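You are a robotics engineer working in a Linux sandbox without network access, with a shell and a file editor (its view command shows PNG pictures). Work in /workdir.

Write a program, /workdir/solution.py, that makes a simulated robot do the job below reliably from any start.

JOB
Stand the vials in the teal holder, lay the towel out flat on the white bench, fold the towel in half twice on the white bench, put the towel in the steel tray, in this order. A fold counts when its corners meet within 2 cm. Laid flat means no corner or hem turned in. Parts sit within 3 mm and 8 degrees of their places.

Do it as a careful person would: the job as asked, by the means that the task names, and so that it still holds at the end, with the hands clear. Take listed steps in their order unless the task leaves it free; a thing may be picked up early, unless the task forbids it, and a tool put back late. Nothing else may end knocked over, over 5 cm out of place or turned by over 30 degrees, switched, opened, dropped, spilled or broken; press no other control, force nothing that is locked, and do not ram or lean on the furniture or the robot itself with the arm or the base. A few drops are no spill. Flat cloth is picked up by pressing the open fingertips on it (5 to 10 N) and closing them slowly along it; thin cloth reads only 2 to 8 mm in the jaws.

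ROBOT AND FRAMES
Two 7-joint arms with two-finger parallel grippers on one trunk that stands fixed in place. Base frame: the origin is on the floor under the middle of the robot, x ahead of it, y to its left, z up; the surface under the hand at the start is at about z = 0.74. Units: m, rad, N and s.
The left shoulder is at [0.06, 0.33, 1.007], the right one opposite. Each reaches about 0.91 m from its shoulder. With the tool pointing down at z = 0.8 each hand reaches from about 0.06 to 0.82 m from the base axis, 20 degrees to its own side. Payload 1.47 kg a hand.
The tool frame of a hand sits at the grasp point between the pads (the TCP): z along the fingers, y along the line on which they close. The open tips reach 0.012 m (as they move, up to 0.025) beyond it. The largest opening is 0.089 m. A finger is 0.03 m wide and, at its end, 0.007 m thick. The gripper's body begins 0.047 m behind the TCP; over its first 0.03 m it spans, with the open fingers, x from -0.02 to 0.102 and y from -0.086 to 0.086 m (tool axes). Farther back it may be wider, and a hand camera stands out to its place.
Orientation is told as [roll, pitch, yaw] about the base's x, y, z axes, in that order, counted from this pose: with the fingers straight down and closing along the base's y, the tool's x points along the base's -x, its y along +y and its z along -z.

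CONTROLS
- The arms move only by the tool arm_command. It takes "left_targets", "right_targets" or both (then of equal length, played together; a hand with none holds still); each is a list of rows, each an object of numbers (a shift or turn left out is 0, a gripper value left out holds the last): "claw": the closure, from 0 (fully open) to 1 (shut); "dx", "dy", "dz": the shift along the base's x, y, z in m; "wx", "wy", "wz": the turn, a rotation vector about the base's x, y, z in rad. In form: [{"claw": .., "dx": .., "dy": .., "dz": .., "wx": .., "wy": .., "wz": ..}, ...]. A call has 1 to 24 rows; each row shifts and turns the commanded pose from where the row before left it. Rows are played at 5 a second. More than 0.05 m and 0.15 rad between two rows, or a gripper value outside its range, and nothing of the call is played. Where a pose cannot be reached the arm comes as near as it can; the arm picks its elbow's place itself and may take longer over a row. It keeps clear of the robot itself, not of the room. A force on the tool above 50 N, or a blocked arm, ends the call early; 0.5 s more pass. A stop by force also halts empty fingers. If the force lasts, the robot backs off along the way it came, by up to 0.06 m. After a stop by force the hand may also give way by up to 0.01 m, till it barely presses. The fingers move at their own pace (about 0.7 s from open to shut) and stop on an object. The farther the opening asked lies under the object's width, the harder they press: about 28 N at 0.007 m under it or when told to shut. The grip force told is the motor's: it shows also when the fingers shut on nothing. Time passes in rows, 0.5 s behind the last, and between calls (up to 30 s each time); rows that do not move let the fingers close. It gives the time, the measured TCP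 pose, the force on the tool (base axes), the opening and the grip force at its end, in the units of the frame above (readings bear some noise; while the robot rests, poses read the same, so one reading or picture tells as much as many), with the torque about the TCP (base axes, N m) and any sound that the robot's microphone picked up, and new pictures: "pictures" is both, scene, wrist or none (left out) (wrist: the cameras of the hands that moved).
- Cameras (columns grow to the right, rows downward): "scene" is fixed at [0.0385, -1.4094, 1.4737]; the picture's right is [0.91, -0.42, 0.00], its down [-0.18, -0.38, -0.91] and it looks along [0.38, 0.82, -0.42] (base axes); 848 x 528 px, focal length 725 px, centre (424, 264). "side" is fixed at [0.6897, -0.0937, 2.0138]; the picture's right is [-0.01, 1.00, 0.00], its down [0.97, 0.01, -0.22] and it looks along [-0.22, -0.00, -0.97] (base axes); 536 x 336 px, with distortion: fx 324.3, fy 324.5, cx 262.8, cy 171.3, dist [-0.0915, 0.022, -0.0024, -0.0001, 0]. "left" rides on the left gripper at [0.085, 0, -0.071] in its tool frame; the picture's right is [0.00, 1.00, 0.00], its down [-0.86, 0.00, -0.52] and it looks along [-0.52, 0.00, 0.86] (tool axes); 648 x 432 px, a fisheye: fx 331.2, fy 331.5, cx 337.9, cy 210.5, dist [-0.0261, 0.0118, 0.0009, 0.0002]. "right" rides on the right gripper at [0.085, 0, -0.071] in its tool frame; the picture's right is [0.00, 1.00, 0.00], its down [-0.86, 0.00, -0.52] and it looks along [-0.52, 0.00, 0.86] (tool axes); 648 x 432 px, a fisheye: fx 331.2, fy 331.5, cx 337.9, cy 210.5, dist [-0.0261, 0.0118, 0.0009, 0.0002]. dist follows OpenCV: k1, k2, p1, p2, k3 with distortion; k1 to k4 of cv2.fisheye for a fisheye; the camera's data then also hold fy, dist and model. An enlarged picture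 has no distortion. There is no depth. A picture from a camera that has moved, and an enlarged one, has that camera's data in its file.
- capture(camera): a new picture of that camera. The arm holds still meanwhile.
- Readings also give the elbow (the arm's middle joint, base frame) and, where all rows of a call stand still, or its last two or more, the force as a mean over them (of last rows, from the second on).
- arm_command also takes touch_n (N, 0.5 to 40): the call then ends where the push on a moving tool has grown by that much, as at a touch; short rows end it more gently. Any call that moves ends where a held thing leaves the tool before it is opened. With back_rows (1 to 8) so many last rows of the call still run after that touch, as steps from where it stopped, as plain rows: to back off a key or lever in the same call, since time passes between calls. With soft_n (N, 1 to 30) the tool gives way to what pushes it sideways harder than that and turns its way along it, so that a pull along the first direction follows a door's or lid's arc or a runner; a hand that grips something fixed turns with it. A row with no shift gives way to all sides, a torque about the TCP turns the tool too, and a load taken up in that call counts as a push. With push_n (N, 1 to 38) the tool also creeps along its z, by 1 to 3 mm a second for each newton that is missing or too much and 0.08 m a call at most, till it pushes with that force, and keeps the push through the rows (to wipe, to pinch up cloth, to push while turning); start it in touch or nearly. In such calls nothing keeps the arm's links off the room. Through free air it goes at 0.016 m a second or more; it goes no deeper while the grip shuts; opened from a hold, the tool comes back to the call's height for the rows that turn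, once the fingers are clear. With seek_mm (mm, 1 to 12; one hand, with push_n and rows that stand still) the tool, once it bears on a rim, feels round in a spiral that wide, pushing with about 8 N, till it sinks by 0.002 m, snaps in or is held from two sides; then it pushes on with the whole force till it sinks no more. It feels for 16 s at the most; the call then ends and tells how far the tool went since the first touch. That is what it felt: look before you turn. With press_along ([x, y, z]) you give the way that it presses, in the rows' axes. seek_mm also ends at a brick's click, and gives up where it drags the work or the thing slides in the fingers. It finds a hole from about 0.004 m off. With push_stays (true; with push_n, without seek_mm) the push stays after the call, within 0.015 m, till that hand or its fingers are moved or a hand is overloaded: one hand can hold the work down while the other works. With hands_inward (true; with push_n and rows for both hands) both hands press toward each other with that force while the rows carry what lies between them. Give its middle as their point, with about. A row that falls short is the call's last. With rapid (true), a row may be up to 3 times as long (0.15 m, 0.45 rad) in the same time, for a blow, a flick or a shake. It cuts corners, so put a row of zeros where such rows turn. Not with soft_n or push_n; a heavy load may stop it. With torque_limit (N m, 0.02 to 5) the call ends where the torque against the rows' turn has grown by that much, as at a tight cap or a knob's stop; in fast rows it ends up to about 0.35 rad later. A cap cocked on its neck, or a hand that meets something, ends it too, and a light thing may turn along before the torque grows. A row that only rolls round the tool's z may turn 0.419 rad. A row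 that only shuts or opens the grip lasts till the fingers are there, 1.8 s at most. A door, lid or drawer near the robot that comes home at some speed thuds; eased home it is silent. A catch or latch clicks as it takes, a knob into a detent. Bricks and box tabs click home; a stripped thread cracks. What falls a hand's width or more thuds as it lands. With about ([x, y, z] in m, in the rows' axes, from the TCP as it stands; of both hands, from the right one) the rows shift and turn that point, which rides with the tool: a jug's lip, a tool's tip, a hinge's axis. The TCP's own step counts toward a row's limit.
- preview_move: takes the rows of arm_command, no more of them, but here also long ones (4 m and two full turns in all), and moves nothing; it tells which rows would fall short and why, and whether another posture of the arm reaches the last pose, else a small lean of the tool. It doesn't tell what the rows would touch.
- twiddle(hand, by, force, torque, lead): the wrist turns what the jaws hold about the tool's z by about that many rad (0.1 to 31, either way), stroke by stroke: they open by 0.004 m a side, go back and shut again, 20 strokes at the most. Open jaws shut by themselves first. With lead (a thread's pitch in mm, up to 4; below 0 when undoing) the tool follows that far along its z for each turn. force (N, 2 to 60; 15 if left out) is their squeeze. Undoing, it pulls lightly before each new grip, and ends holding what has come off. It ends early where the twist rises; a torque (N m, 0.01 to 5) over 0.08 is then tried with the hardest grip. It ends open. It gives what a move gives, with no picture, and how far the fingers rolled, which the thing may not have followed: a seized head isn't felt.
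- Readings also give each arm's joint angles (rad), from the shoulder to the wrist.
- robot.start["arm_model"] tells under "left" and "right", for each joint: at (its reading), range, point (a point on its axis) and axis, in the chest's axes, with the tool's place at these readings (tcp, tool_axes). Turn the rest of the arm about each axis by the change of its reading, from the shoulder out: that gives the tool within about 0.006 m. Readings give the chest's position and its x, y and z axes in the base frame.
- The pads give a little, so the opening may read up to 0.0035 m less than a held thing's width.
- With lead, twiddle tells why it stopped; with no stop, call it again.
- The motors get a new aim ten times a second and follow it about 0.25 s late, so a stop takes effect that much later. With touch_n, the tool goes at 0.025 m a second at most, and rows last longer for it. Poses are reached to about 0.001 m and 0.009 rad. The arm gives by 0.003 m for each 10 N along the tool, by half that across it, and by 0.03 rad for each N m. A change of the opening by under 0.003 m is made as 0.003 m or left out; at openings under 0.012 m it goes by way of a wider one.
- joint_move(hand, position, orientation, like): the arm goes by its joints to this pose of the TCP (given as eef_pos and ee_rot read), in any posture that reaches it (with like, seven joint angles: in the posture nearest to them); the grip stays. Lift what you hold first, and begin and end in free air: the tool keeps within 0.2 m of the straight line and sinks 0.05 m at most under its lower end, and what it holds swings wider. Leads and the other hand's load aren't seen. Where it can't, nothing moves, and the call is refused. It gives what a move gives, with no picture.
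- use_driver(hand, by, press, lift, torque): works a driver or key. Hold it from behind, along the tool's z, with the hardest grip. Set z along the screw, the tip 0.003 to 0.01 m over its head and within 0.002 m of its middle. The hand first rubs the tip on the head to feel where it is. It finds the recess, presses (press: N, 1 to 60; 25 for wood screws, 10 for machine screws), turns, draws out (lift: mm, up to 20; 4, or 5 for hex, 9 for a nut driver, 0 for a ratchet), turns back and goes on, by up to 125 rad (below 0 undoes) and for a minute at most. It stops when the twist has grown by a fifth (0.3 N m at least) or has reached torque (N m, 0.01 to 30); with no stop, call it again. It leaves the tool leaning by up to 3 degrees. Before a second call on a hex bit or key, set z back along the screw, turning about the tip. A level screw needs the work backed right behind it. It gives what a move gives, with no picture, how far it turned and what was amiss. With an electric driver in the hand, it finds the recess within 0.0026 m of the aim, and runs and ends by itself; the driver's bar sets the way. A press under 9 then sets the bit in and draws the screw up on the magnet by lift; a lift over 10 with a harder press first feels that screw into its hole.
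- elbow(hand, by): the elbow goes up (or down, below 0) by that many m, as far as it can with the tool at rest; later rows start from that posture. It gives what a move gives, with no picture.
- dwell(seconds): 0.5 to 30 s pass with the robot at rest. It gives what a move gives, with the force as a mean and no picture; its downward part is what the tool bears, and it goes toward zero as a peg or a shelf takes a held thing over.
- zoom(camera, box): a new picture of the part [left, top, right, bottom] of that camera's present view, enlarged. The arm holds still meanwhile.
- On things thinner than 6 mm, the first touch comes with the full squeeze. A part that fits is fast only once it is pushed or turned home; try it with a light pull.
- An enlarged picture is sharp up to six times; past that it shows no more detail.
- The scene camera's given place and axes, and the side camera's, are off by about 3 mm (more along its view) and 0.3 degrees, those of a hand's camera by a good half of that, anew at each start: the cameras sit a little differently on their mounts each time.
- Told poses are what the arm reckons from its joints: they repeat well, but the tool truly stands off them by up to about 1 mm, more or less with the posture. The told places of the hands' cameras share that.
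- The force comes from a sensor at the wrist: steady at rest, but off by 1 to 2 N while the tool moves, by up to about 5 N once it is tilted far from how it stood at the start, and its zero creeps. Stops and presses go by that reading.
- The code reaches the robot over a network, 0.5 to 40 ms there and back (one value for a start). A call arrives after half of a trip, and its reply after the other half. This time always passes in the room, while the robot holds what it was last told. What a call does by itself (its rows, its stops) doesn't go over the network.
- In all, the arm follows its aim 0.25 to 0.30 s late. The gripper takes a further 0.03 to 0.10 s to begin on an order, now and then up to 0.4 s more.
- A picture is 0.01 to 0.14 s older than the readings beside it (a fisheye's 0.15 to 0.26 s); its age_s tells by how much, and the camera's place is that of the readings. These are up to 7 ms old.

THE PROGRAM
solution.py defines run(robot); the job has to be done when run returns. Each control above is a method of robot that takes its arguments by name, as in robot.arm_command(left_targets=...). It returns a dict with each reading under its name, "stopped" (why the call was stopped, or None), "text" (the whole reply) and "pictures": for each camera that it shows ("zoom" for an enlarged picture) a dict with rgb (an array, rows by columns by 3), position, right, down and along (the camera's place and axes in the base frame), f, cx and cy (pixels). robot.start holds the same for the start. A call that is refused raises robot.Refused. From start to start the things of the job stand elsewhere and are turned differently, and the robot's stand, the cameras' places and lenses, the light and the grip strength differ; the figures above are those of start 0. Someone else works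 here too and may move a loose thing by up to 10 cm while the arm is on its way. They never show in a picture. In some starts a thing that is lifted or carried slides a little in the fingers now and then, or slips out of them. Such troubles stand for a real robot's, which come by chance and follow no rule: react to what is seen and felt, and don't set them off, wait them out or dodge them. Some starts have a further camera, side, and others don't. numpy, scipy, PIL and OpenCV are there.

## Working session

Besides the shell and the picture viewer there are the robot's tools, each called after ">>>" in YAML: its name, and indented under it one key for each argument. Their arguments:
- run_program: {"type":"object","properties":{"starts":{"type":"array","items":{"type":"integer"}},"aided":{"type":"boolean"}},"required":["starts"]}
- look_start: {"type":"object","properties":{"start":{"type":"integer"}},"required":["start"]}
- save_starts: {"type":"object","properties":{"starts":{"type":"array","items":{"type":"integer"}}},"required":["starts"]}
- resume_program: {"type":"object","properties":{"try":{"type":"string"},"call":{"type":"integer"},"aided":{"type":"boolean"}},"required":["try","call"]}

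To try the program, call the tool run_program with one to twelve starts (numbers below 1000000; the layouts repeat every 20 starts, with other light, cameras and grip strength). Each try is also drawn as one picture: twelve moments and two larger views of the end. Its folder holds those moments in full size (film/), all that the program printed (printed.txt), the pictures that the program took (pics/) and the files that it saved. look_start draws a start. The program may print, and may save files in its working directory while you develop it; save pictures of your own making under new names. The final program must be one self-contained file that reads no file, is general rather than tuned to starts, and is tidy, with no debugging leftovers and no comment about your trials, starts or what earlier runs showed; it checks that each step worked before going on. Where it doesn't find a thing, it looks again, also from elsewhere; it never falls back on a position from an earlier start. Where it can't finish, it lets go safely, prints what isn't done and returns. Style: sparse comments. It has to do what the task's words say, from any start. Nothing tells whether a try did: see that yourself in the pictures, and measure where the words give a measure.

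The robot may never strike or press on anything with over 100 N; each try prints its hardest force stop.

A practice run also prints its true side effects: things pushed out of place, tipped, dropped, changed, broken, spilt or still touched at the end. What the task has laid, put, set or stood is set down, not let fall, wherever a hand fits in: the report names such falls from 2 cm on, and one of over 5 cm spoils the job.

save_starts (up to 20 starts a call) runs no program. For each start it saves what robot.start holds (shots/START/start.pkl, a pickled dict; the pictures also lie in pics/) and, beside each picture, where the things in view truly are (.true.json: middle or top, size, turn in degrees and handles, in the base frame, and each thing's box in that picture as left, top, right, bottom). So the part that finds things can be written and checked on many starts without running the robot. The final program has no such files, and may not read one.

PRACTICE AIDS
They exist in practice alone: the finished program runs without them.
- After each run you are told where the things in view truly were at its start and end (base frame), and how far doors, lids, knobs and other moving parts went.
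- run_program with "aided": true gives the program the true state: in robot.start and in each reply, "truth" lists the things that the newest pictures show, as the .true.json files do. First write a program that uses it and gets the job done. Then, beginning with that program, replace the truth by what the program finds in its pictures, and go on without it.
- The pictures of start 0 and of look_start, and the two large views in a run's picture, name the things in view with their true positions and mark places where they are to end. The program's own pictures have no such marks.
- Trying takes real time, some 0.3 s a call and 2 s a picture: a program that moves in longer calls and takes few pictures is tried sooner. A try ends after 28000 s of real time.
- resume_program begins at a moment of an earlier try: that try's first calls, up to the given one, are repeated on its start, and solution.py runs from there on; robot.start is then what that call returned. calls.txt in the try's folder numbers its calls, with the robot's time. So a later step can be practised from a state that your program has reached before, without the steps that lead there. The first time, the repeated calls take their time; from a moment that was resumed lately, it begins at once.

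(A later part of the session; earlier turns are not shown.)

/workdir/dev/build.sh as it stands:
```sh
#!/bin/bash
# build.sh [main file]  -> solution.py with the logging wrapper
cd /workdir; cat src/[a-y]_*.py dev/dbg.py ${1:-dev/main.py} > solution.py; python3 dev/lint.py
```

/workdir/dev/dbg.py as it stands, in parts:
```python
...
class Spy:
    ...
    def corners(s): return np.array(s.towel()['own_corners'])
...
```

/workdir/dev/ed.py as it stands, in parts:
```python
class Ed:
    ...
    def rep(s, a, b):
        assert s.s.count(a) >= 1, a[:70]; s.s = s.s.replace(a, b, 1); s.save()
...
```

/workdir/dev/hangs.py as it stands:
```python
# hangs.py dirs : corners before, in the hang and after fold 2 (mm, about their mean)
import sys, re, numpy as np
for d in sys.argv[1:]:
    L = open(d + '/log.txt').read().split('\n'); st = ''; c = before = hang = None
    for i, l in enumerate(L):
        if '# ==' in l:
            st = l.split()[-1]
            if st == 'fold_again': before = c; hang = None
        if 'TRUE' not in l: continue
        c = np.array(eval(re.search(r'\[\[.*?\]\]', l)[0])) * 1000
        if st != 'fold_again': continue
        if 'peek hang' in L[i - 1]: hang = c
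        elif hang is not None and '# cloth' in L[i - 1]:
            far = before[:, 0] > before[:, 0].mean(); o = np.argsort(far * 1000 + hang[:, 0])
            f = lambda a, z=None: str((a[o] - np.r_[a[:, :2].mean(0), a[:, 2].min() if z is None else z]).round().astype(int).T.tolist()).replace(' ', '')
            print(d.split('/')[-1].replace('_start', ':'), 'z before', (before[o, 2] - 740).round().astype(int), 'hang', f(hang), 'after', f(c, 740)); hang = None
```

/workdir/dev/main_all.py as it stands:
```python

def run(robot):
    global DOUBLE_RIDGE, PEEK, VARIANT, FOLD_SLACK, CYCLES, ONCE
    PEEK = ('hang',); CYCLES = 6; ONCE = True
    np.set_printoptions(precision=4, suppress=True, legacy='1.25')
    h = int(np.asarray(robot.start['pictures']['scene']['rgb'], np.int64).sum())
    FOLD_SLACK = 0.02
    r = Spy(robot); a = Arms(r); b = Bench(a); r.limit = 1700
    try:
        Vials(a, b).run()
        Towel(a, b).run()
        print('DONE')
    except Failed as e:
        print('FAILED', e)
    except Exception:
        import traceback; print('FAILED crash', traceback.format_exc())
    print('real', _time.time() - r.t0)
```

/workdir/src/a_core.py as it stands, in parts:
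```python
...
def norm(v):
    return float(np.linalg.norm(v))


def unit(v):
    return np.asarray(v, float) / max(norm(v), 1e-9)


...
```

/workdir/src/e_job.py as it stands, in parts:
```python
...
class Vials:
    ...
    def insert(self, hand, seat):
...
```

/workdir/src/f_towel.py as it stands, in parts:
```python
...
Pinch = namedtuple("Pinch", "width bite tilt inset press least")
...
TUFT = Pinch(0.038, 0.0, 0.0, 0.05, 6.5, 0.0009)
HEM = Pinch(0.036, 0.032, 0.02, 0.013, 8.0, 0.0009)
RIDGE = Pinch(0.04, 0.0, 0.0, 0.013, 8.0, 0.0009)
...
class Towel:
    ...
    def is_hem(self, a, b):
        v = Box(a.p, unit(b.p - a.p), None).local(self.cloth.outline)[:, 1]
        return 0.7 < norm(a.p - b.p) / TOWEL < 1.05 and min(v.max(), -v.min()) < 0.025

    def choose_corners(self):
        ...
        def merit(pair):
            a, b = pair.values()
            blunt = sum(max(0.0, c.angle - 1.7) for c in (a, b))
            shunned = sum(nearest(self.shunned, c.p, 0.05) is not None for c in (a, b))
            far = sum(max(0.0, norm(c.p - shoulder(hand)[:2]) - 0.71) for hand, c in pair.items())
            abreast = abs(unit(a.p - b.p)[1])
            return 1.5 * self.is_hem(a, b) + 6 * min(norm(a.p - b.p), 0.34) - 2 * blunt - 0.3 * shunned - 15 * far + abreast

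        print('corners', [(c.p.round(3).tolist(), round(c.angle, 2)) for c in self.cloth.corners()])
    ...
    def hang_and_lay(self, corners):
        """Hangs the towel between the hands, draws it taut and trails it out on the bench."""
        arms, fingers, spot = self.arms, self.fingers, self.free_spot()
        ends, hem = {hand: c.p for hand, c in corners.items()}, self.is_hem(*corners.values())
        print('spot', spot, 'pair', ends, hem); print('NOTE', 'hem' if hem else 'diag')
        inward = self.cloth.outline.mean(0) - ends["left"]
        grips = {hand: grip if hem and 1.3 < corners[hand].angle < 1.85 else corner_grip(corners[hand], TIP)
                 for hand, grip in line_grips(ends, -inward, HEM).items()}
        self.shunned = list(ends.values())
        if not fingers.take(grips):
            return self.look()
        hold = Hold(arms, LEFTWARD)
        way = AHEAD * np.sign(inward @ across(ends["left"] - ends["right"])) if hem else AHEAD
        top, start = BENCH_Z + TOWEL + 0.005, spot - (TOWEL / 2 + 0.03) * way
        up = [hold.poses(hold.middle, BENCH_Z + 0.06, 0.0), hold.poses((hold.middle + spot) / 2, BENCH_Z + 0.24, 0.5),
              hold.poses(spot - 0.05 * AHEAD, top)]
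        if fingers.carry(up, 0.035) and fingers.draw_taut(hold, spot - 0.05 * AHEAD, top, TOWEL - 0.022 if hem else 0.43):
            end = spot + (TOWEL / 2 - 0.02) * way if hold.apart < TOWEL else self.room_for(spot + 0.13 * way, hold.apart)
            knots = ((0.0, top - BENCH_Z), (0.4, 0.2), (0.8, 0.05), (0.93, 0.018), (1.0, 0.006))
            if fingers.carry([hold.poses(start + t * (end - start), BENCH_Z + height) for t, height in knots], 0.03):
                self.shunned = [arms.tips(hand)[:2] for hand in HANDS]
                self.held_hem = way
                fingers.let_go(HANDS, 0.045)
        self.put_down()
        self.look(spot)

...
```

View /workdir/view/s.png

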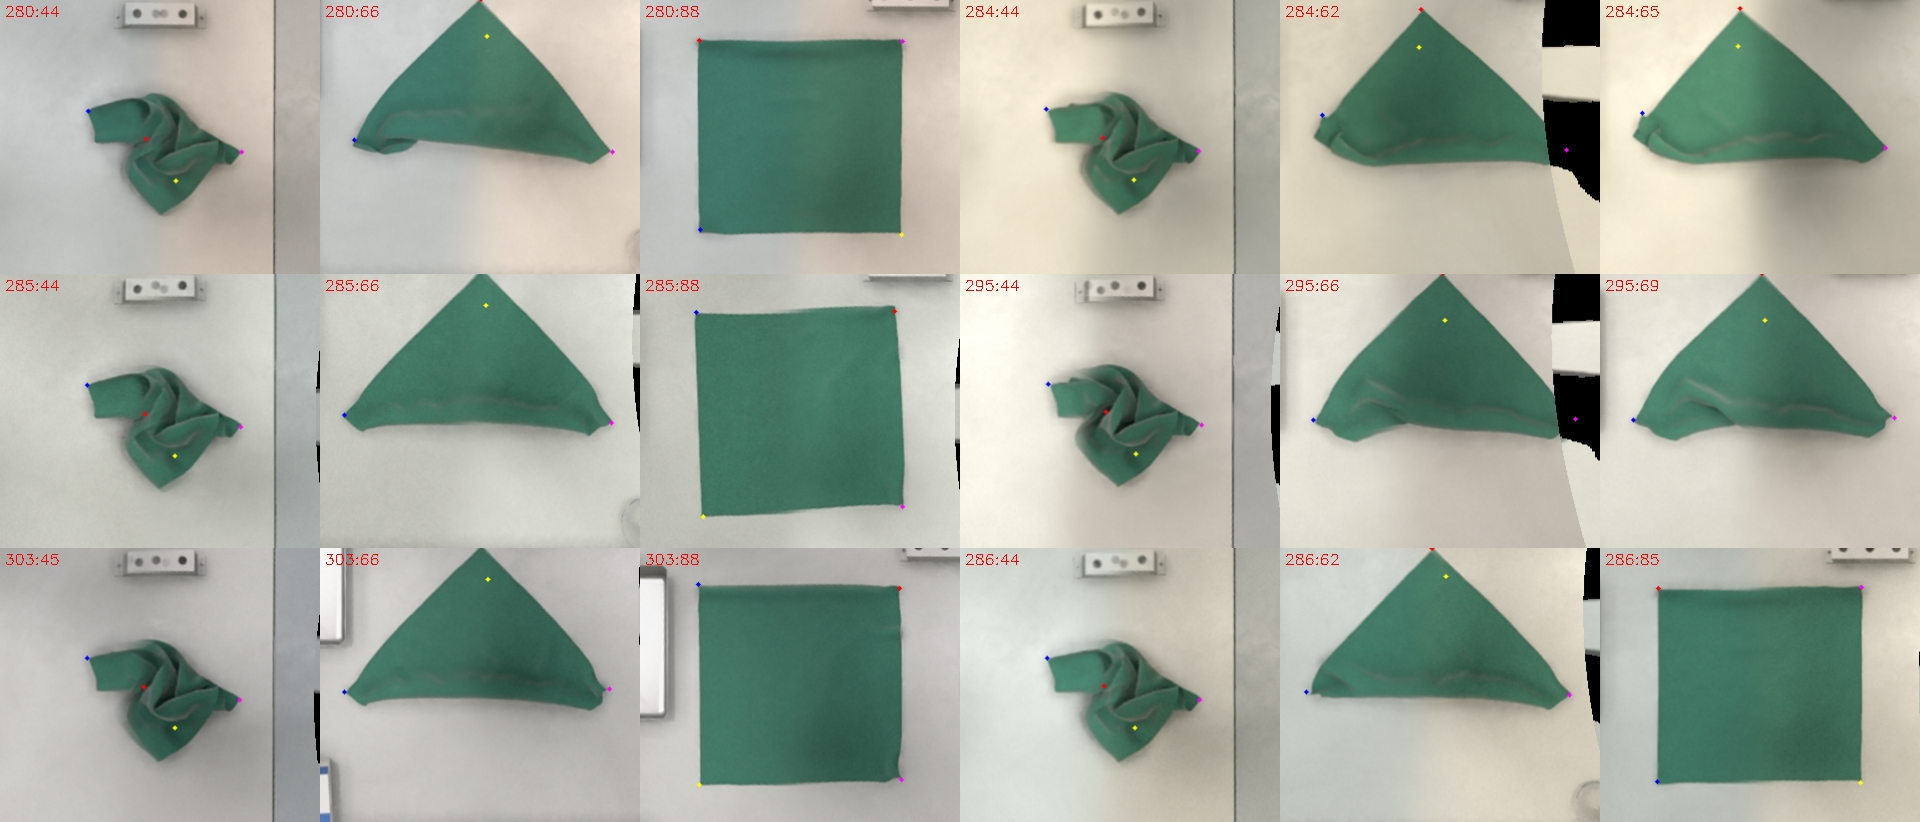

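```bash
cd /workdir && cat dev/packs.py | head -40; python3 dev/packs.py runs/028_* runs/029_* runs/037_* runs/043_* 2>&1 | cut -c1-200 | tail -60
```

```text
# packs.py dirs : outline measures against true corner offsets for folded states (order: bottom-outer, bottom-inner, top-inner, top-outer)
import sys, re, os, numpy as np
for d in sys.argv[1:]:
    stage = '?'; last = None; w = ''; order = np.arange(4); flat = None; held = None
    try: L = open(d + '/log.txt').read().split('\n')
    except OSError: continue
    for l in L:
        l = l.strip()[2:].strip()
        if l.startswith('=='): stage = l[3:]
        elif l.startswith('widths'): w = ','.join('%.1f' % (1000 * x) for x in eval(l[7:]))
        elif l.startswith('cloth'): last = l
        elif l.startswith('TRUE'):
            c = np.array(eval(re.search(r'\[\[.*?\]\]', l)[0])) * 1000; dd = eval(l.split(' d ')[1])
            if stage == 'spread' and c[:, 2].max() > 1000: held = c[:, 2] > np.sort(c[:, 2])[1]
            if not last: continue
            m = re.search(r'ragged (\S+) sides \[(.*?)\] missing \[(.*?)\]', last); last = None
            if not m: continue
            s = np.array(m[2].split(), float) * 1000; ms = np.array(m[3].split(), float) * 1000
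            if stage == 'fold_once' and held is not None:
                far = c[:, 0] > c[:, 0].mean(); order = np.argsort(np.where(far, 2 + held, 1 - held))
            if stage not in os.environ.get('ST', 'fold_again stow') or s.max() > (400 if stage == 'fold_once' else 230): continue
            c = c[order]
            print(d.split('/')[-1].replace('_start', ':'), stage[-5:], 'w', w, 'sides', s.round().astype(int), 'rag %d' % (1000 * float(m[1])), 'miss %d' % ms.max(), 'D', dd[:2] if stage == 'fold_once' else dd[5],
                  str(np.array([c[0] - c[1], c[3] - c[2]]).round().astype(int).tolist() if stage == 'fold_once' else (c - np.r_[c[:, :2].mean(0), c[:, 2].min()]).round().astype(int).T.tolist()).replace(' ', ''))
028:200 again w 4.7,3.1 sides [179 183 184 181] rag 5 miss 6 D 11 [[-4,2,5,-4],[4,-2,2,-4],[0,0,2,4]]
028:200 stow w 5.1,3.9 sides [180 178 180 179] rag 2 miss 5 D 13 [[-4,2,6,-6],[5,1,-1,-4],[0,0,2,4]]
028:205 again w 4.7,4.7 sides [182 184 180 184] rag 2 miss 6 D 19 [[-8,1,4,4],[2,2,-2,-2],[0,1,8,14]]
028:205 stow w 5.1,4.4 sides [180 177 182 180] rag 2 miss 3 D 18 [[-10,1,6,3],[3,2,-3,-1],[1,0,8,13]]
028:207 again w 2.7,2.7 sides [176 179 213 178] rag 16 miss 11 D 133 [[0,-42,16,26],[56,-70,-24,39],[7,0,13,0]]
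028:211 again w 3.8,4.5 sides [181 179 185 179] rag 2 miss 7 D 14 [[-7,3,4,1],[-5,4,-1,3],[3,0,5,8]]
028:211 stow w 3.8,4.5 sides [174 181 180 179] rag 3 miss 4 D 13 [[-6,2,4,0],[2,2,-4,0],[0,0,4,7]]
028:219 again w 3.6,5.7 sides [179 182 188 184] rag 2 miss 7 D 16 [[-8,1,5,3],[-4,0,3,2],[0,0,5,7]]
028:219 stow w 3.6,4.4 sides [183 180 185 180] rag 2 miss 6 D 13 [[-7,1,4,2],[0,0,1,-1],[0,1,6,6]]
028:223 again w 4.8,4.4 sides [180 181 184 177] rag 2 miss 7 D 17 [[-9,1,3,4],[-4,0,0,3],[0,5,8,8]]
028:223 stow w 4.0,4.0 sides [181 177 177 182] rag 2 miss 5 D 11 [[-4,0,2,4],[0,-2,2,0],[0,5,6,7]]
028:228 again w 2.3,4.9 sides [180 169 207 188] rag 30 miss 24 D 93 [[2,-34,5,27],[22,-29,-35,41],[0,0,0,3]]
029:244 again w 3.5,3.5 sides [185 182 184 164] rag 9 miss 11 D 34 [[-21,8,6,8],[-9,3,5,1],[12,0,2,3]]
029:244 stow w 3.9,3.9 sides [210 187 177 178] rag 13 miss 18 D 25 [[-10,11,9,-10],[-2,6,4,-8],[2,0,1,1]]
029:245 again w 10.4,3.6 sides [203 202 192 191] rag 40 miss 22 D 110 [[-32,-8,37,3],[48,-48,-37,37],[4,0,0,0]]
029:245 again w 0.0 sides [203 206 189 186] rag 34 miss 20 D 100 [[-32,-13,42,2],[40,-48,-28,36],[2,0,0,0]]
029:245 again w 3.6,3.6 sides [193 185 177 178] rag 8 miss 12 D 35 [[4,5,12,-20],[4,4,2,-8],[0,2,12,3]]
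029:246 again w 4.3,3.5 sides [182 178 187 176] rag 3 miss 14 D 27 [[-10,6,8,-4],[8,7,-10,-4],[0,0,10,18]]
029:246 stow w 3.5,3.5 sides [179 195 205 176] rag 16 miss 21 D 38 [[-10,9,6,-4],[16,12,-17,-10],[0,0,9,16]]
029:247 again w 3.2,11.6 sides [219 205 206 181] rag 35 miss 29 D 147 [[-35,-5,52,-12],[-8,-3,71,-61],[0,5,9,0]]
029:247 again w 2.0 sides [187 163 187 162] rag 20 miss 19 D 221 [[-52,-84,46,92],[3,-88,39,45],[1,4,1,0]]
029:251 again w 4.1,4.4 sides [182 179 197 169] rag 4 miss 18 D 39 [[-22,10,14,-2],[6,-2,16,-19],[2,0,0,7]]
029:251 stow w 4.8,5.4 sides [189 188 196 172] rag 5 miss 10 D 51 [[-10,10,12,-14],[8,-10,23,-20],[2,0,2,8]]
029:255 again w 3.8,3.8 sides [190 182 193 184] rag 14 miss 23 D 48 [[5,7,7,-19],[1,10,14,-26],[0,5,6,13]]
029:255 stow w 4.5,3.8 sides [195 178 198 185] rag 16 miss 21 D 47 [[8,6,9,-22],[4,8,12,-22],[0,6,6,15]]
029:259 again w 4.5,2.5 sides [183 175 197 184] rag 3 miss 14 D 40 [[-3,0,-5,9],[14,-26,8,4],[6,0,5,8]]
029:259 stow w 4.8,3.9 sides [191 179 198 187] rag 9 miss 16 D 44 [[-7,15,-10,1],[14,-24,4,6],[5,0,3,4]]
029:263 again w 5.9,3.5 sides [182 176 184 184] rag 4 miss 10 D 20 [[-10,1,6,2],[8,-4,-2,-2],[11,0,2,7]]
029:263 stow w 3.5,4.6 sides [184 178 184 184] rag 3 miss 8 D 14 [[-6,1,5,1],[6,0,-2,-4],[4,0,1,7]]
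029:268 again w 3.6,4.8 sides [182 182 180 181] rag 3 miss 6 D 13 [[-7,2,3,3],[3,0,0,-4],[0,1,2,4]]
029:268 stow w 4.0,4.0 sides [181 180 180 179] rag 2 miss 5 D 17 [[-10,2,6,2],[4,0,-3,-2],[0,2,1,3]]
037:280 again w 2.7,2.0 sides [180 178 190 180] rag 10 miss 11 D 25 [[-12,2,4,6],[-1,-15,10,6],[0,0,0,1]]
037:280 stow w 10.9,10.0 sides [196 184 222 182] rag 28 miss 28 D 122 [[-6,-20,-10,36],[70,-46,-52,27],[8,0,0,0]]
037:281 again w 2.8,2.8 sides [192 189 175 165] rag 31 miss 15 D 69 [[-40,14,18,9],[29,-14,-7,-9],[3,0,6,7]]
037:282 again w 4.8,2.4 sides [182 176 200 187] rag 6 miss 14 D 39 [[-16,4,8,4],[19,5,-9,-15],[7,11,0,11]]
037:284 again w 2.0,2.9 sides [180 189 198 185] rag 8 miss 22 D 29 [[-3,10,6,-14],[2,5,6,-12],[1,0,3,1]]
037:284 stow w 4.3,2.3 sides [178 174 198 188] rag 23 miss 17 D 164 [[19,-17,13,-16],[-52,60,76,-85],[7,0,0,0]]
037:286 again w 3.4,3.0 sides [182 183 186 181] rag 2 miss 12 D 20 [[-6,0,6,2],[9,1,-2,-9],[2,1,0,3]]
037:286 stow w 2.7,3.0 sides [191 191 216 176] rag 30 miss 33 D 129 [[8,-44,4,32],[68,-50,-40,22],[10,0,0,0]]
037:287 again w 4.3,2.4 sides [174 177 198 185] rag 3 miss 10 D 22 [[-8,4,4,0],[11,5,-8,-9],[0,2,0,2]]
037:287 stow w 3.2,1.9 sides [196 139 214 205] rag 29 miss 32 D 85 [[-6,2,6,-2],[44,30,-40,-34],[6,0,15,14]]
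037:291 again w 3.0,3.4 sides [185 182 186 190] rag 12 miss 15 D 45 [[-25,4,15,6],[16,-4,-4,-8],[11,0,11,17]]
037:291 stow w 3.0,3.4 sides [194 182 183 182] rag 11 miss 21 D 46 [[-20,0,20,0],[13,-3,-8,-3],[12,0,6,18]]
037:295 again w 4.8,2.8 sides [176 171 211 186] rag 18 miss 14 D 114 [[4,-40,37,-1],[-32,40,50,-57],[0,4,9,17]]
037:299 again w 4.8,4.4 sides [181 181 192 183] rag 4 miss 12 D 21 [[-6,0,4,2],[9,5,-5,-9],[6,8,0,2]]
037:299 stow w 4.8,3.2 sides [209 136 214 204] rag 31 miss 28 D 75 [[-3,3,3,-2],[37,36,-34,-38],[3,5,0,3]]
037:303 again w 3.1,3.9 sides [178 176 183 182] rag 8 miss 8 D 30 [[-18,4,8,6],[7,-1,-1,-6],[3,0,9,14]]
037:303 stow w 10.1,3.9 sides [179 179 181 181] rag 12 miss 14 D 119 [[-1,-30,3,28],[60,-44,-59,42],[3,0,0,7]]
```

```bash
cd /workdir && python3 - <<'E'
import sys; sys.path.insert(0,'dev')
from ed import Ed
e=Ed('src/f_towel.py')
e.rep("HEM = Pinch(0.036, 0.032, 0.02, 0.013, 8.0, 0.0009)","HEM = Pinch(0.036, 0.032, 0.02, 0.016, 8.0, 0.0009)")
e.rep("""            abreast = abs(unit(a.p - b.p)[1])
            return 1.5 * self.is_hem(a, b) + 6 * min(norm(a.p - b.p), 0.34) - 2 * blunt - 0.3 * shunned - 15 * far + abreast
""","""            slant, abreast = unit(a.p - b.p)
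            return (self.is_hem(a, b) * (1.6 + 0.6 * slant) + 6 * min(norm(a.p - b.p), 0.34) + abreast
                    - 2 * blunt - 0.3 * shunned - 15 * far)
""")
e.rep("1.3 < corners[hand].angle < 1.85","1.2 < corners[hand].angle < 2.05")
E
cat dev/ed.py; dev/build.sh dev/main_all.py; python3 dev/mock.py 2>&1 | tail -5
```

```text
class Ed:
    def __init__(s, p): s.p = '/workdir/' + p; s.s = open(s.p).read()
    def rep(s, a, b):
        assert s.s.count(a) >= 1, a[:70]; s.s = s.s.replace(a, b, 1); s.save()
    def between(s, a, b, new):
        i = s.s.index(a); j = s.s.index(b, i) if b else len(s.s); s.s = s.s[:i] + new + s.s[j:]; s.save()
    def save(s): open(s.p, 'w').write(s.s)
UNKNOWN attr LOOKOUTS
0 None done 81
11 None done 81
4 None done 81
19 10 done 107
1 60 done 166
```

>>> run_program:
  starts: [320,321,322,324,325,326,327,331,335,339,343,348]
  aided: true

```text
start 320: the program ran to its end; ended at 230 s after 129 calls; force stops 0; side effects: none; picture: runs/045_start320/film.png
truly, at the start (base frame, m): spore vial middle [0.261, 0.24, 0.774], turned -90.0 degrees; spore vial middle [0.261, 0.195, 0.774], turned -90.0 degrees; spore vial middle [0.261, 0.15, 0.774], turned -90.0 degrees; towel middle [0.473, 0.19, 0.761], its own corners [[0.473, 0.168, 0.741], [0.423, 0.067, 0.75], [0.546, 0.221, 0.741], [0.496, 0.336, 0.741]], 24% lying open; white bench top [0.543, -0.105, 0.74], turned -90.0 degrees; tray top [0.427, -0.415, 0.744], turned -90.0 degrees; steel tray middle [0.409, -0.415, 0.76], turned -90.0 degrees
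truly, at the end (base frame, m): spore vial middle [0.283, -0.37, 0.774], turned -79.0 degrees; spore vial middle [0.284, -0.416, 0.774], turned -90.0 degrees; spore vial middle [0.284, -0.46, 0.774], turned -91.0 degrees; towel middle [0.516, -0.016, 0.751], its own corners [[0.577, 0.082, 0.742], [0.564, 0.025, 0.741], [0.596, 0.027, 0.741], [0.597, 0.086, 0.741]], 27% lying open; white bench top [0.543, -0.105, 0.74], turned -90.0 degrees; tray top [0.427, -0.415, 0.744], turned -90.0 degrees

start 321: the program ran to its end; ended at 236 s after 133 calls; force stops 0; side effects: none; picture: runs/045_start321/film.png
truly, at the start (base frame, m): spore vial middle [0.261, 0.34, 0.774], turned -90.0 degrees; spore vial middle [0.261, 0.295, 0.774], turned -90.0 degrees; spore vial middle [0.261, 0.25, 0.774], turned -90.0 degrees; towel middle [0.473, 0.29, 0.761], its own corners [[0.473, 0.268, 0.741], [0.423, 0.167, 0.75], [0.546, 0.321, 0.741], [0.496, 0.436, 0.741]], 24% lying open; white bench top [0.543, -0.005, 0.74], turned -90.0 degrees; tray top [0.427, -0.315, 0.744], turned -90.0 degrees; steel tray middle [0.409, -0.315, 0.76], turned -90.0 degrees
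truly, at the end (base frame, m): spore vial middle [0.284, -0.272, 0.774], turned -89.0 degrees; spore vial middle [0.285, -0.317, 0.774], turned -89.0 degrees; spore vial middle [0.285, -0.362, 0.774], turned -89.0 degrees; towel middle [0.508, 0.026, 0.751], its own corners [[0.557, 0.137, 0.746], [0.576, 0.051, 0.741], [0.598, 0.039, 0.741], [0.592, 0.125, 0.745]], 28% lying open; white bench top [0.543, -0.005, 0.74], turned -90.0 degrees; tray top [0.427, -0.316, 0.744], turned -90.0 degrees

start 322: the program ran to its end; ended at 278 s after 150 calls; force stops 0; side effects: none; picture: runs/045_start322/film.png
truly, at the start (base frame, m): spore vial middle [0.261, 0.34, 0.774], turned -90.0 degrees; spore vial middle [0.261, 0.295, 0.774], turned -90.0 degrees; spore vial middle [0.261, 0.25, 0.774], turned -90.0 degrees; towel middle [0.473, 0.29, 0.761], its own corners [[0.473, 0.268, 0.741], [0.423, 0.167, 0.75], [0.546, 0.321, 0.741], [0.496, 0.436, 0.741]], 24% lying open; white bench top [0.543, -0.005, 0.74], turned -90.0 degrees; tray top [0.427, -0.315, 0.744], turned -90.0 degrees; steel tray middle [0.409, -0.315, 0.76], turned -90.0 degrees; measuring flask middle [0.809, 0.395, 0.845], turned -80.0 degrees
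truly, at the end (base frame, m): spore vial middle [0.283, -0.271, 0.774], turned -91.0 degrees; spore vial middle [0.283, -0.316, 0.774], turned -90.0 degrees; spore vial middle [0.283, -0.361, 0.774], turned -90.0 degrees; towel middle [0.418, -0.315, 0.747], its own corners [[0.494, -0.226, 0.75], [0.504, -0.229, 0.748], [0.509, -0.231, 0.75], [0.506, -0.233, 0.753]], 27% lying open; white bench top [0.543, -0.005, 0.74], turned -90.0 degrees; tray top [0.427, -0.315, 0.744], turned -90.0 degrees; steel tray middle [0.409, -0.315, 0.76], turned -90.0 degrees

start 324: the program ran to its end; ended at 242 s after 134 calls; force stops 0; side effects: none; picture: runs/045_start324/film.png
truly, at the start (base frame, m): spore vial middle [0.361, 0.24, 0.774], turned -90.0 degrees; spore vial middle [0.361, 0.195, 0.774], turned -90.0 degrees; spore vial middle [0.361, 0.15, 0.774], turned -90.0 degrees; towel middle [0.573, 0.19, 0.761], its own corners [[0.573, 0.168, 0.741], [0.523, 0.067, 0.75], [0.646, 0.221, 0.741], [0.596, 0.336, 0.741]], 24% lying open; white bench top [0.643, -0.105, 0.74], turned -90.0 degrees; tray top [0.527, -0.415, 0.744], turned -90.0 degrees; steel tray middle [0.509, -0.415, 0.76], turned -90.0 degrees
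truly, at the end (base frame, m): spore vial middle [0.38, -0.372, 0.774], turned -89.0 degrees; spore vial middle [0.381, -0.417, 0.774], turned -89.0 degrees; spore vial middle [0.38, -0.462, 0.774], turned -90.0 degrees; towel middle [0.507, -0.069, 0.748], its own corners [[0.577, -0.178, 0.741], [0.579, -0.115, 0.741], [0.557, -0.109, 0.741], [0.579, -0.164, 0.747]], 29% lying open; white bench top [0.643, -0.105, 0.74], turned -90.0 degrees; tray top [0.523, -0.416, 0.744], turned -90.0 degrees; steel tray middle [0.505, -0.416, 0.76], turned -90.0 degrees

start 325: the program ran to its end; ended at 257 s after 151 calls; force stops 0; side effects: none; picture: runs/045_start325/film.png
truly, at the start (base frame, m): spore vial middle [0.261, 0.24, 0.774], turned -90.0 degrees; spore vial middle [0.261, 0.195, 0.774], turned -90.0 degrees; spore vial middle [0.261, 0.15, 0.774], turned -90.0 degrees; towel middle [0.473, 0.19, 0.761], its own corners [[0.473, 0.168, 0.741], [0.423, 0.067, 0.75], [0.546, 0.221, 0.741], [0.496, 0.336, 0.741]], 24% lying open; white bench top [0.543, -0.105, 0.74], turned -90.0 degrees; tray top [0.427, -0.415, 0.744], turned -90.0 degrees; steel tray middle [0.409, -0.415, 0.76], turned -90.0 degrees; measuring flask middle [0.809, 0.295, 0.845], turned -80.0 degrees
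truly, at the end (base frame, m): spore vial middle [0.281, -0.371, 0.774], turned -111.0 degrees; spore vial middle [0.282, -0.416, 0.774], turned -90.0 degrees; spore vial middle [0.282, -0.461, 0.774], turned -68.0 degrees; towel middle [0.412, -0.414, 0.748], its own corners [[0.493, -0.32, 0.749], [0.499, -0.322, 0.746], [0.506, -0.347, 0.751], [0.491, -0.337, 0.757]], 28% lying open; white bench top [0.543, -0.105, 0.74], turned -90.0 degrees; tray top [0.425, -0.416, 0.744], turned -90.0 degrees; steel tray middle [0.407, -0.416, 0.76], turned -90.0 degrees

start 326: the program ran to its end; ended at 295 s after 163 calls; force stops 0; side effects: none; picture: runs/045_start326/film.png
truly, at the start (base frame, m): spore vial middle [0.311, 0.24, 0.774], turned -90.0 degrees; spore vial middle [0.311, 0.195, 0.774], turned -90.0 degrees; spore vial middle [0.311, 0.15, 0.774], turned -90.0 degrees; towel middle [0.523, 0.19, 0.761], its own corners [[0.523, 0.168, 0.741], [0.473, 0.067, 0.75], [0.596, 0.221, 0.741], [0.546, 0.336, 0.741]], 24% lying open; white bench top [0.593, -0.105, 0.74], turned -90.0 degrees; tray top [0.477, -0.415, 0.744], turned -90.0 degrees; steel tray middle [0.459, -0.415, 0.76], turned -90.0 degrees
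truly, at the end (base frame, m): spore vial middle [0.335, -0.37, 0.774], turned -91.0 degrees; spore vial middle [0.335, -0.415, 0.774], turned -90.0 degrees; spore vial middle [0.335, -0.46, 0.774], turned -90.0 degrees; towel middle [0.47, -0.424, 0.755], its own corners [[0.545, -0.326, 0.748], [0.509, -0.414, 0.747], [0.511, -0.416, 0.745], [0.526, -0.318, 0.751]], 25% lying open; white bench top [0.593, -0.105, 0.74], turned -90.0 degrees; tray top [0.477, -0.415, 0.744], turned -90.0 degrees; steel tray middle [0.459, -0.415, 0.76], turned -90.0 degrees

start 327: the program ran to its end; ended at 240 s after 132 calls; force stops 0; side effects: none; picture: runs/045_start327/film.png
truly, at the start (base frame, m): spore vial middle [0.261, 0.34, 0.774], turned -90.0 degrees; spore vial middle [0.261, 0.295, 0.774], turned -90.0 degrees; spore vial middle [0.261, 0.25, 0.774], turned -90.0 degrees; towel middle [0.473, 0.29, 0.761], its own corners [[0.473, 0.268, 0.741], [0.423, 0.167, 0.75], [0.546, 0.321, 0.741], [0.496, 0.436, 0.741]], 24% lying open; white bench top [0.543, -0.005, 0.74], turned -90.0 degrees; tray top [0.427, -0.315, 0.744], turned -90.0 degrees; measuring flask middle [0.809, 0.395, 0.845], turned -80.0 degrees; steel tray middle [0.409, -0.315, 0.76], turned -90.0 degrees; measuring cylinder middle [0.809, 0.615, 0.865], turned -100.0 degrees
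truly, at the end (base frame, m): spore vial middle [0.284, -0.269, 0.774], turned -91.0 degrees; spore vial middle [0.283, -0.315, 0.774], turned -88.0 degrees; spore vial middle [0.284, -0.36, 0.774], turned -92.0 degrees; towel middle [0.51, 0.02, 0.748], its own corners [[0.567, 0.137, 0.752], [0.522, 0.018, 0.741], [0.62, 0.041, 0.741], [0.595, 0.115, 0.742]], 30% lying open; white bench top [0.543, -0.005, 0.74], turned -90.0 degrees; tray top [0.427, -0.315, 0.744], turned -90.0 degrees

start 331: the program ran to its end; ended at 272 s after 151 calls; force stops 0; side effects: none; picture: runs/045_start331/film.png
truly, at the start (base frame, m): spore vial middle [0.411, 0.29, 0.774], turned -90.0 degrees; spore vial middle [0.411, 0.245, 0.774], turned -90.0 degrees; spore vial middle [0.411, 0.2, 0.774], turned -90.0 degrees; towel middle [0.623, 0.24, 0.761], its own corners [[0.623, 0.218, 0.741], [0.573, 0.117, 0.75], [0.696, 0.271, 0.741], [0.646, 0.386, 0.741]], 24% lying open; white bench top [0.693, -0.055, 0.74], turned -90.0 degrees; tray top [0.577, -0.365, 0.744], turned -90.0 degrees; steel tray middle [0.559, -0.365, 0.76], turned -90.0 degrees
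truly, at the end (base frame, m): spore vial middle [0.431, -0.321, 0.774], turned -73.0 degrees; spore vial middle [0.431, -0.367, 0.774], turned -117.0 degrees; spore vial middle [0.431, -0.413, 0.774], turned -101.0 degrees; towel middle [0.564, -0.372, 0.747], its own corners [[0.652, -0.456, 0.748], [0.655, -0.453, 0.746], [0.651, -0.455, 0.745], [0.642, -0.458, 0.745]], 26% lying open; white bench top [0.693, -0.055, 0.74], turned -90.0 degrees; tray top [0.574, -0.366, 0.744], turned -90.0 degrees; steel tray middle [0.556, -0.366, 0.76], turned -90.0 degrees

start 335: the program ran to its end; ended at 271 s after 160 calls; force stops 0; side effects: none; picture: runs/045_start335/film.png
truly, at the start (base frame, m): spore vial middle [0.411, 0.29, 0.774], turned -90.0 degrees; spore vial middle [0.411, 0.245, 0.774], turned -90.0 degrees; spore vial middle [0.411, 0.2, 0.774], turned -90.0 degrees; towel middle [0.623, 0.24, 0.761], its own corners [[0.623, 0.218, 0.741], [0.573, 0.117, 0.75], [0.696, 0.271, 0.741], [0.646, 0.386, 0.741]], 24% lying open; white bench top [0.693, -0.055, 0.74], turned -90.0 degrees; tray top [0.577, -0.365, 0.744], turned -90.0 degrees; steel tray middle [0.559, -0.365, 0.76], turned -90.0 degrees
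truly, at the end (base frame, m): spore vial middle [0.433, -0.32, 0.774], turned -79.0 degrees; spore vial middle [0.434, -0.365, 0.774], turned -87.0 degrees; spore vial middle [0.434, -0.41, 0.774], turned -78.0 degrees; towel middle [0.571, -0.354, 0.754], its own corners [[0.639, -0.472, 0.745], [0.673, -0.358, 0.745], [0.638, -0.382, 0.745], [0.596, -0.447, 0.745]], 29% lying open; white bench top [0.693, -0.055, 0.74], turned -90.0 degrees; tray top [0.577, -0.365, 0.744], turned -90.0 degrees; steel tray middle [0.559, -0.365, 0.76], turned -90.0 degrees

start 339: the program ran to its end; ended at 286 s after 167 calls; force stops 0; side effects: none; picture: runs/045_start339/film.png
truly, at the start (base frame, m): spore vial middle [0.311, 0.39, 0.774], turned -90.0 degrees; spore vial middle [0.311, 0.345, 0.774], turned -90.0 degrees; spore vial middle [0.311, 0.3, 0.774], turned -90.0 degrees; towel middle [0.523, 0.34, 0.761], its own corners [[0.523, 0.318, 0.741], [0.473, 0.217, 0.75], [0.596, 0.371, 0.741], [0.546, 0.486, 0.741]], 24% lying open; white bench top [0.593, 0.045, 0.74], turned -90.0 degrees; tray top [0.477, -0.265, 0.744], turned -90.0 degrees; steel tray middle [0.459, -0.265, 0.76], turned -90.0 degrees; funnel lid middle [0.324, 0.775, 0.752], turned -90.0 degrees; measuring flask middle [0.859, 0.445, 0.845], turned -80.0 degrees
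truly, at the end (base frame, m): spore vial middle [0.334, -0.22, 0.774], turned -90.0 degrees; spore vial middle [0.334, -0.265, 0.774], turned -90.0 degrees; spore vial middle [0.333, -0.31, 0.774], turned -90.0 degrees; towel middle [0.466, -0.282, 0.757], its own corners [[0.518, -0.169, 0.75], [0.522, -0.292, 0.751], [0.542, -0.28, 0.745], [0.535, -0.18, 0.745]], 28% lying open; white bench top [0.593, 0.045, 0.74], turned -90.0 degrees; tray top [0.477, -0.265, 0.744], turned -90.0 degrees; steel tray middle [0.459, -0.265, 0.76], turned -90.0 degrees

start 343: the program ran to its end; ended at 296 s after 158 calls; force stops 0; side effects: none; picture: runs/045_start343/film.png
truly, at the start (base frame, m): spore vial middle [0.261, 0.34, 0.774], turned -90.0 degrees; spore vial middle [0.261, 0.295, 0.774], turned -90.0 degrees; spore vial middle [0.261, 0.25, 0.774], turned -90.0 degrees; towel middle [0.473, 0.29, 0.761], its own corners [[0.473, 0.268, 0.741], [0.423, 0.167, 0.75], [0.546, 0.321, 0.741], [0.496, 0.436, 0.741]], 24% lying open; white bench top [0.543, -0.005, 0.74], turned -90.0 degrees; tray top [0.427, -0.315, 0.744], turned -90.0 degrees; funnel lid middle [0.274, 0.725, 0.752], turned -90.0 degrees; funnel lid middle [0.284, 0.81, 0.752], turned -90.0 degrees; guard filter middle [0.399, 0.795, 0.765], turned -90.0 degrees; funnel lid middle [0.274, 0.895, 0.752], turned -90.0 degrees; filter funnel middle [0.519, 0.855, 0.771], turned -90.0 degrees; steel tray middle [0.409, -0.315, 0.76], turned -90.0 degrees
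truly, at the end (base frame, m): spore vial middle [0.284, -0.27, 0.774], turned -89.0 degrees; spore vial middle [0.283, -0.315, 0.774], turned -103.0 degrees; spore vial middle [0.284, -0.361, 0.774], turned -101.0 degrees; towel middle [0.422, -0.311, 0.748], its own corners [[0.499, -0.218, 0.758], [0.499, -0.226, 0.746], [0.515, -0.23, 0.745], [0.517, -0.232, 0.752]], 27% lying open; white bench top [0.543, -0.005, 0.74], turned -90.0 degrees; tray top [0.427, -0.315, 0.744], turned -90.0 degrees; steel tray middle [0.409, -0.315, 0.76], turned -90.0 degrees

start 348: the program ran to its end; ended at 122 s after 72 calls; force stops 0; side effects: none; picture: runs/045_start348/film.png
truly, at the start (base frame, m): spore vial middle [0.261, 0.24, 0.774], turned -90.0 degrees; spore vial middle [0.261, 0.195, 0.774], turned -90.0 degrees; spore vial middle [0.261, 0.15, 0.774], turned -90.0 degrees; towel middle [0.473, 0.19, 0.761], its own corners [[0.473, 0.168, 0.741], [0.423, 0.067, 0.75], [0.546, 0.221, 0.741], [0.496, 0.336, 0.741]], 24% lying open; white bench top [0.543, -0.105, 0.74], turned -90.0 degrees; tray top [0.427, -0.415, 0.744], turned -90.0 degrees; steel tray middle [0.409, -0.415, 0.76], turned -90.0 degrees
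truly, at the end (base frame, m): spore vial middle [0.274, -0.148, 0.747], turned -11.0 degrees; spore vial middle [0.284, -0.415, 0.774], turned -77.0 degrees; spore vial middle [0.283, -0.46, 0.774], turned -78.0 degrees; towel middle [0.473, 0.19, 0.761], its own corners [[0.473, 0.168, 0.741], [0.423, 0.067, 0.75], [0.546, 0.221, 0.741], [0.496, 0.336, 0.741]], 24% lying open; white bench top [0.543, -0.105, 0.74], turned -90.0 degrees; tray top [0.427, -0.415, 0.744], turned -90.0 degrees; steel tray middle [0.409, -0.415, 0.76], turned -90.0 degrees; guard filter middle [0.399, 0.695, 0.765], turned -90.0 degrees; funnel lid middle [0.274, 0.625, 0.752], turned -90.0 degrees; funnel lid middle [0.284, 0.71, 0.752], turned -90.0 degrees; filter funnel middle [0.519, 0.755, 0.771], turned -90.0 degrees; funnel lid middle [0.274, 0.795, 0.752], turned -90.0 degrees
```

```bash
cd /workdir && python3 dev/hemstep.py runs/045_* | cut -c1-170; ST="fold_once fold_again stow" python3 dev/packs.py runs/045_* | cut -c1-170; python3 dev/hangs.py runs/045_* | cut -c1-220
```

```text
045:320 z [1 2] AB 356 (apart321,corner-aim(outer,out,z),[[7,-3,1],[1,-1,6]],corner-tcp,[[-1,23,-25],[-1,19,-23]],yaw,[-1.57,-1.58],[0.0029,0.0029])
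045:321 z [4 1] AB 340 (apart321,corner-aim(outer,out,z),[[4,-4,1],[0,0,4]],corner-tcp,[[-15,11,-17],[-1,10,-24]],yaw,[-0.66,-1.58],[0.0029,0.0029])
045:322 z [1 1] AB 357 (apart327,corner-aim(outer,out,z),[[2,0,1],[2,-1,1]],corner-tcp,[[0,17,-24],[0,18,-25]],yaw,[-1.56,-1.57],[0.0027,0.0027])
045:324 z [1 1] AB 355 (apart321,corner-aim(outer,out,z),[[9,0,1],[2,-2,1]],corner-tcp,[[-1,22,-24],[0,18,-25]],yaw,[-1.57,-1.56],[0.003,0.003])
045:325 z [1 4] AB 355 (apart325,corner-aim(outer,out,z),[[5,0,1],[3,-2,3]],corner-tcp,[[-1,17,-25],[0,20,-22]],yaw,[-1.55,-1.55],[0.0027,0.0027])
045:326 z [1 3] AB 347 (apart315,corner-aim(outer,out,z),[[3,-1,1],[2,1,6]],corner-tcp,[[0,21,-26],[-1,20,-24]],yaw,[-1.58,-1.58],[0.0027,0.0027])
045:327 z [1 1] AB 357 (apart324,corner-aim(outer,out,z),[[2,0,1],[3,0,1]],corner-tcp,[[-1,18,-26],[0,18,-25]],yaw,[-1.57,-1.57],[0.0032,0.0028])
045:331 z [1 1] AB 357 (apart324,corner-aim(outer,out,z),[[0,1,1],[2,0,1]],corner-tcp,[[-1,18,-26],[0,19,-25]],yaw,[-1.56,-1.56],[0.0029,0.0029])
045:335 z [1 1] AB 356 (apart325,corner-aim(outer,out,z),[[4,0,1],[3,0,1]],corner-tcp,[[0,17,-25],[0,18,-25]],yaw,[-1.57,-1.56],[0.0029,0.0029])
045:339 z [1 2] AB 357 (apart320,corner-aim(outer,out,z),[[7,0,1],[2,-1,5]],corner-tcp,[[0,21,-24],[0,19,-22]],yaw,[-1.56,-1.56],[0.0026,0.0023])
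045:343 z [11  1] AB 350 (apart317,corner-aim(outer,out,z),[[2,-1,5],[7,1,7]],corner-tcp,[[0,11,-15],[-1,22,-24]],yaw,[1.57,1.57],[0.0024,0.0027])
045:320 _once w 2.9,2.9 sides [363 175 361 174] rag 2 miss 4 D [5, 6] [[2,4,-1],[5,3,1]]
045:320 again w 2.9,3.5 sides [170 182 191 189] rag 25 miss 20 D 69 [[-6,-20,12,14],[27,-30,-28,31],[1,0,0,0]]
045:321 _once w 2.9,2.3 sides [355 176 356 178] rag 3 miss 6 D [4, 6] [[6,0,2],[1,3,3]]
045:321 again w 11.2,4.8 sides [196 199 183 173] rag 21 miss 18 D 106 [[-24,-5,17,11],[49,-37,-49,37],[5,0,0,4]]
045:322 _once w 2.7,2.4 sides [359 179 357 180] rag 3 miss 4 D [2, 4] [[0,2,1],[2,3,1]]
045:322 again w 4.1,4.1 sides [184 183 186 181] rag 2 miss 7 D 17 [[-10,0,5,4],[6,0,-2,-4],[2,0,1,3]]
045:322 stow w 6.5,4.1 sides [187 179 187 184] rag 2 miss 8 D 16 [[-9,1,6,3],[4,1,-1,-3],[2,0,2,5]]
045:324 _once w 2.2,3.0 sides [355 177 362 173] rag 3 miss 4 D [2, 4] [[1,-1,1],[3,-3,0]]
045:324 again w 3.7,8.9 sides [174 187 218 186] rag 14 miss 17 D 72 [[6,-16,6,4],[-22,32,26,-36],[6,0,0,0]]
045:325 _once w 2.7,2.7 sides [363 179 357 178] rag 3 miss 10 D [7, 10] [[-4,8,4],[6,3,1]]
045:325 again w 4.4,3.1 sides [183 174 197 191] rag 4 miss 9 D 26 [[-11,4,4,2],[10,7,-10,-7],[0,0,6,8]]
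045:325 stow w 3.1,4.1 sides [177 179 197 186] rag 6 miss 18 D 30 [[-4,2,9,-6],[12,10,-16,-6],[3,0,5,11]]
045:326 _once w 2.4,2.7 sides [365 178 359 181] rag 3 miss 6 D [8, 10] [[9,5,2],[8,2,1]]
045:326 again w 4.0,3.6 sides [195 189 177 185] rag 7 miss 10 D 39 [[-24,4,9,10],[12,-1,-4,-7],[9,0,0,5]]
045:326 stow w 2.7,4.0 sides [176 189 185 160] rag 5 miss 20 D 99 [[22,-14,-12,3],[42,-46,-48,50],[3,2,0,6]]
045:327 _once w 2.4,2.8 sides [356 177 363 177] rag 2 miss 5 D [3, 4] [[2,2,0],[4,1,1]]
045:327 again w 11.2,4.8 sides [196 182 206 205] rag 34 miss 26 D 128 [[-9,-54,44,19],[59,-60,-37,37],[11,0,0,1]]
045:331 _once w 2.5,2.9 sides [357 178 362 175] rag 3 miss 4 D [2, 5] [[1,-2,0],[4,-2,1]]
045:331 again w 4.0,5.8 sides [183 182 185 184] rag 2 miss 9 D 14 [[-9,2,5,3],[-3,2,0,1],[0,0,1,4]]
045:331 stow w 4.0,4.7 sides [181 180 180 180] rag 2 miss 4 D 14 [[-8,1,5,2],[-2,0,2,0],[0,0,1,3]]
045:335 _once w 2.4,2.9 sides [359 177 359 174] rag 2 miss 3 D [4, 5] [[3,-2,0],[4,-2,1]]
045:335 again w 3.6,2.9 sides [195 177 169 190] rag 6 miss 15 D 73 [[-41,-12,24,28],[-9,18,24,-33],[0,0,0,0]]
045:335 stow w 4.3,2.4 sides [196 186 219 194] rag 34 miss 25 D 119 [[-40,2,36,2],[-32,33,57,-57],[0,0,0,0]]
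045:339 _once w 2.6,2.6 sides [359 178 360 175] rag 2 miss 4 D [3, 6] [[1,2,2],[5,4,0]]
045:339 again w 2.3,3.6 sides [189 187 188 181] rag 17 miss 22 D 88 [[-18,-6,18,6],[44,-40,-36,32],[2,0,0,0]]
045:339 stow w 2.3,3.6 sides [195 180 197 200] rag 33 miss 33 D 123 [[-11,-7,13,6],[61,-62,-50,50],[5,6,0,0]]
045:343 _once w 2.7,2.4 sides [358 174 354 174] rag 3 miss 7 D [5, 6] [[5,-1,2],[4,1,5]]
045:343 again w 4.1,4.1 sides [183 175 181 177] rag 2 miss 6 D 18 [[-11,5,4,1],[4,0,-2,-1],[2,0,10,15]]
045:343 stow w 3.5,4.1 sides [178 184 193 177] rag 2 miss 11 D 24 [[-8,8,10,-8],[0,-4,-6,8],[1,0,7,13]]
045:320 z before [5 4 2 1] hang [[-18,-12,11,20],[-29,22,28,-20],[0,27,29,0]] after [[-20,-6,14,12],[-30,27,31,-28],[1,2,1,1]]
045:321 z before [1 3 4 1] hang [[-14,-4,4,14],[-45,49,37,-41],[0,45,32,0]] after [[-5,-24,11,17],[-37,49,37,-49],[1,6,5,1]]
045:322 z before [2 1 1 2] hang [[-8,0,4,5],[2,-2,0,0],[6,1,0,4]] after [[-10,0,5,4],[6,0,-2,-4],[6,4,5,7]]
045:324 z before [2 1 1 1] hang [[-7,1,-4,9],[-30,28,-35,36],[30,0,36,0]] after [[6,-16,4,6],[-22,32,-36,26],[7,1,1,1]]
045:325 z before [22 18  1  2] hang [[-10,-6,7,9],[10,8,-8,-9],[6,4,0,5]] after [[-11,4,4,2],[10,7,-10,-7],[2,2,8,10]]
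045:326 z before [3 1 1 2] hang [[-7,-1,0,9],[11,-2,-6,-4],[23,2,0,3]] after [[-24,4,9,10],[12,-1,-4,-7],[11,2,2,7]]
045:327 z before [1 1 2 1] hang [[-38,-1,12,26],[-71,54,44,-27],[0,39,26,0]] after [[-54,-9,19,44],[-60,59,37,-37],[1,12,2,1]]
045:331 z before [1 1 1 2] hang [[-4,-4,-2,10],[0,-2,3,-1],[0,5,1,4]] after [[2,-9,5,3],[2,-3,0,1],[1,1,2,5]]
045:335 z before [1 1 1 2] hang [[-8,-6,2,10],[22,-24,27,-26],[0,28,0,26]] after [[-12,-41,24,28],[18,-9,24,-33],[1,1,1,1]]
045:339 z before [3 1 1 1] hang [[-7,-2,4,5],[38,-42,40,-36],[27,0,27,0]] after [[-18,-6,6,18],[44,-40,32,-36],[3,1,1,1]]
045:343 z before [3 1 4 9] hang [[-13,-10,5,17],[1,2,-2,0],[11,0,3,9]] after [[-11,5,4,1],[4,0,-2,-1],[3,1,11,16]]
```

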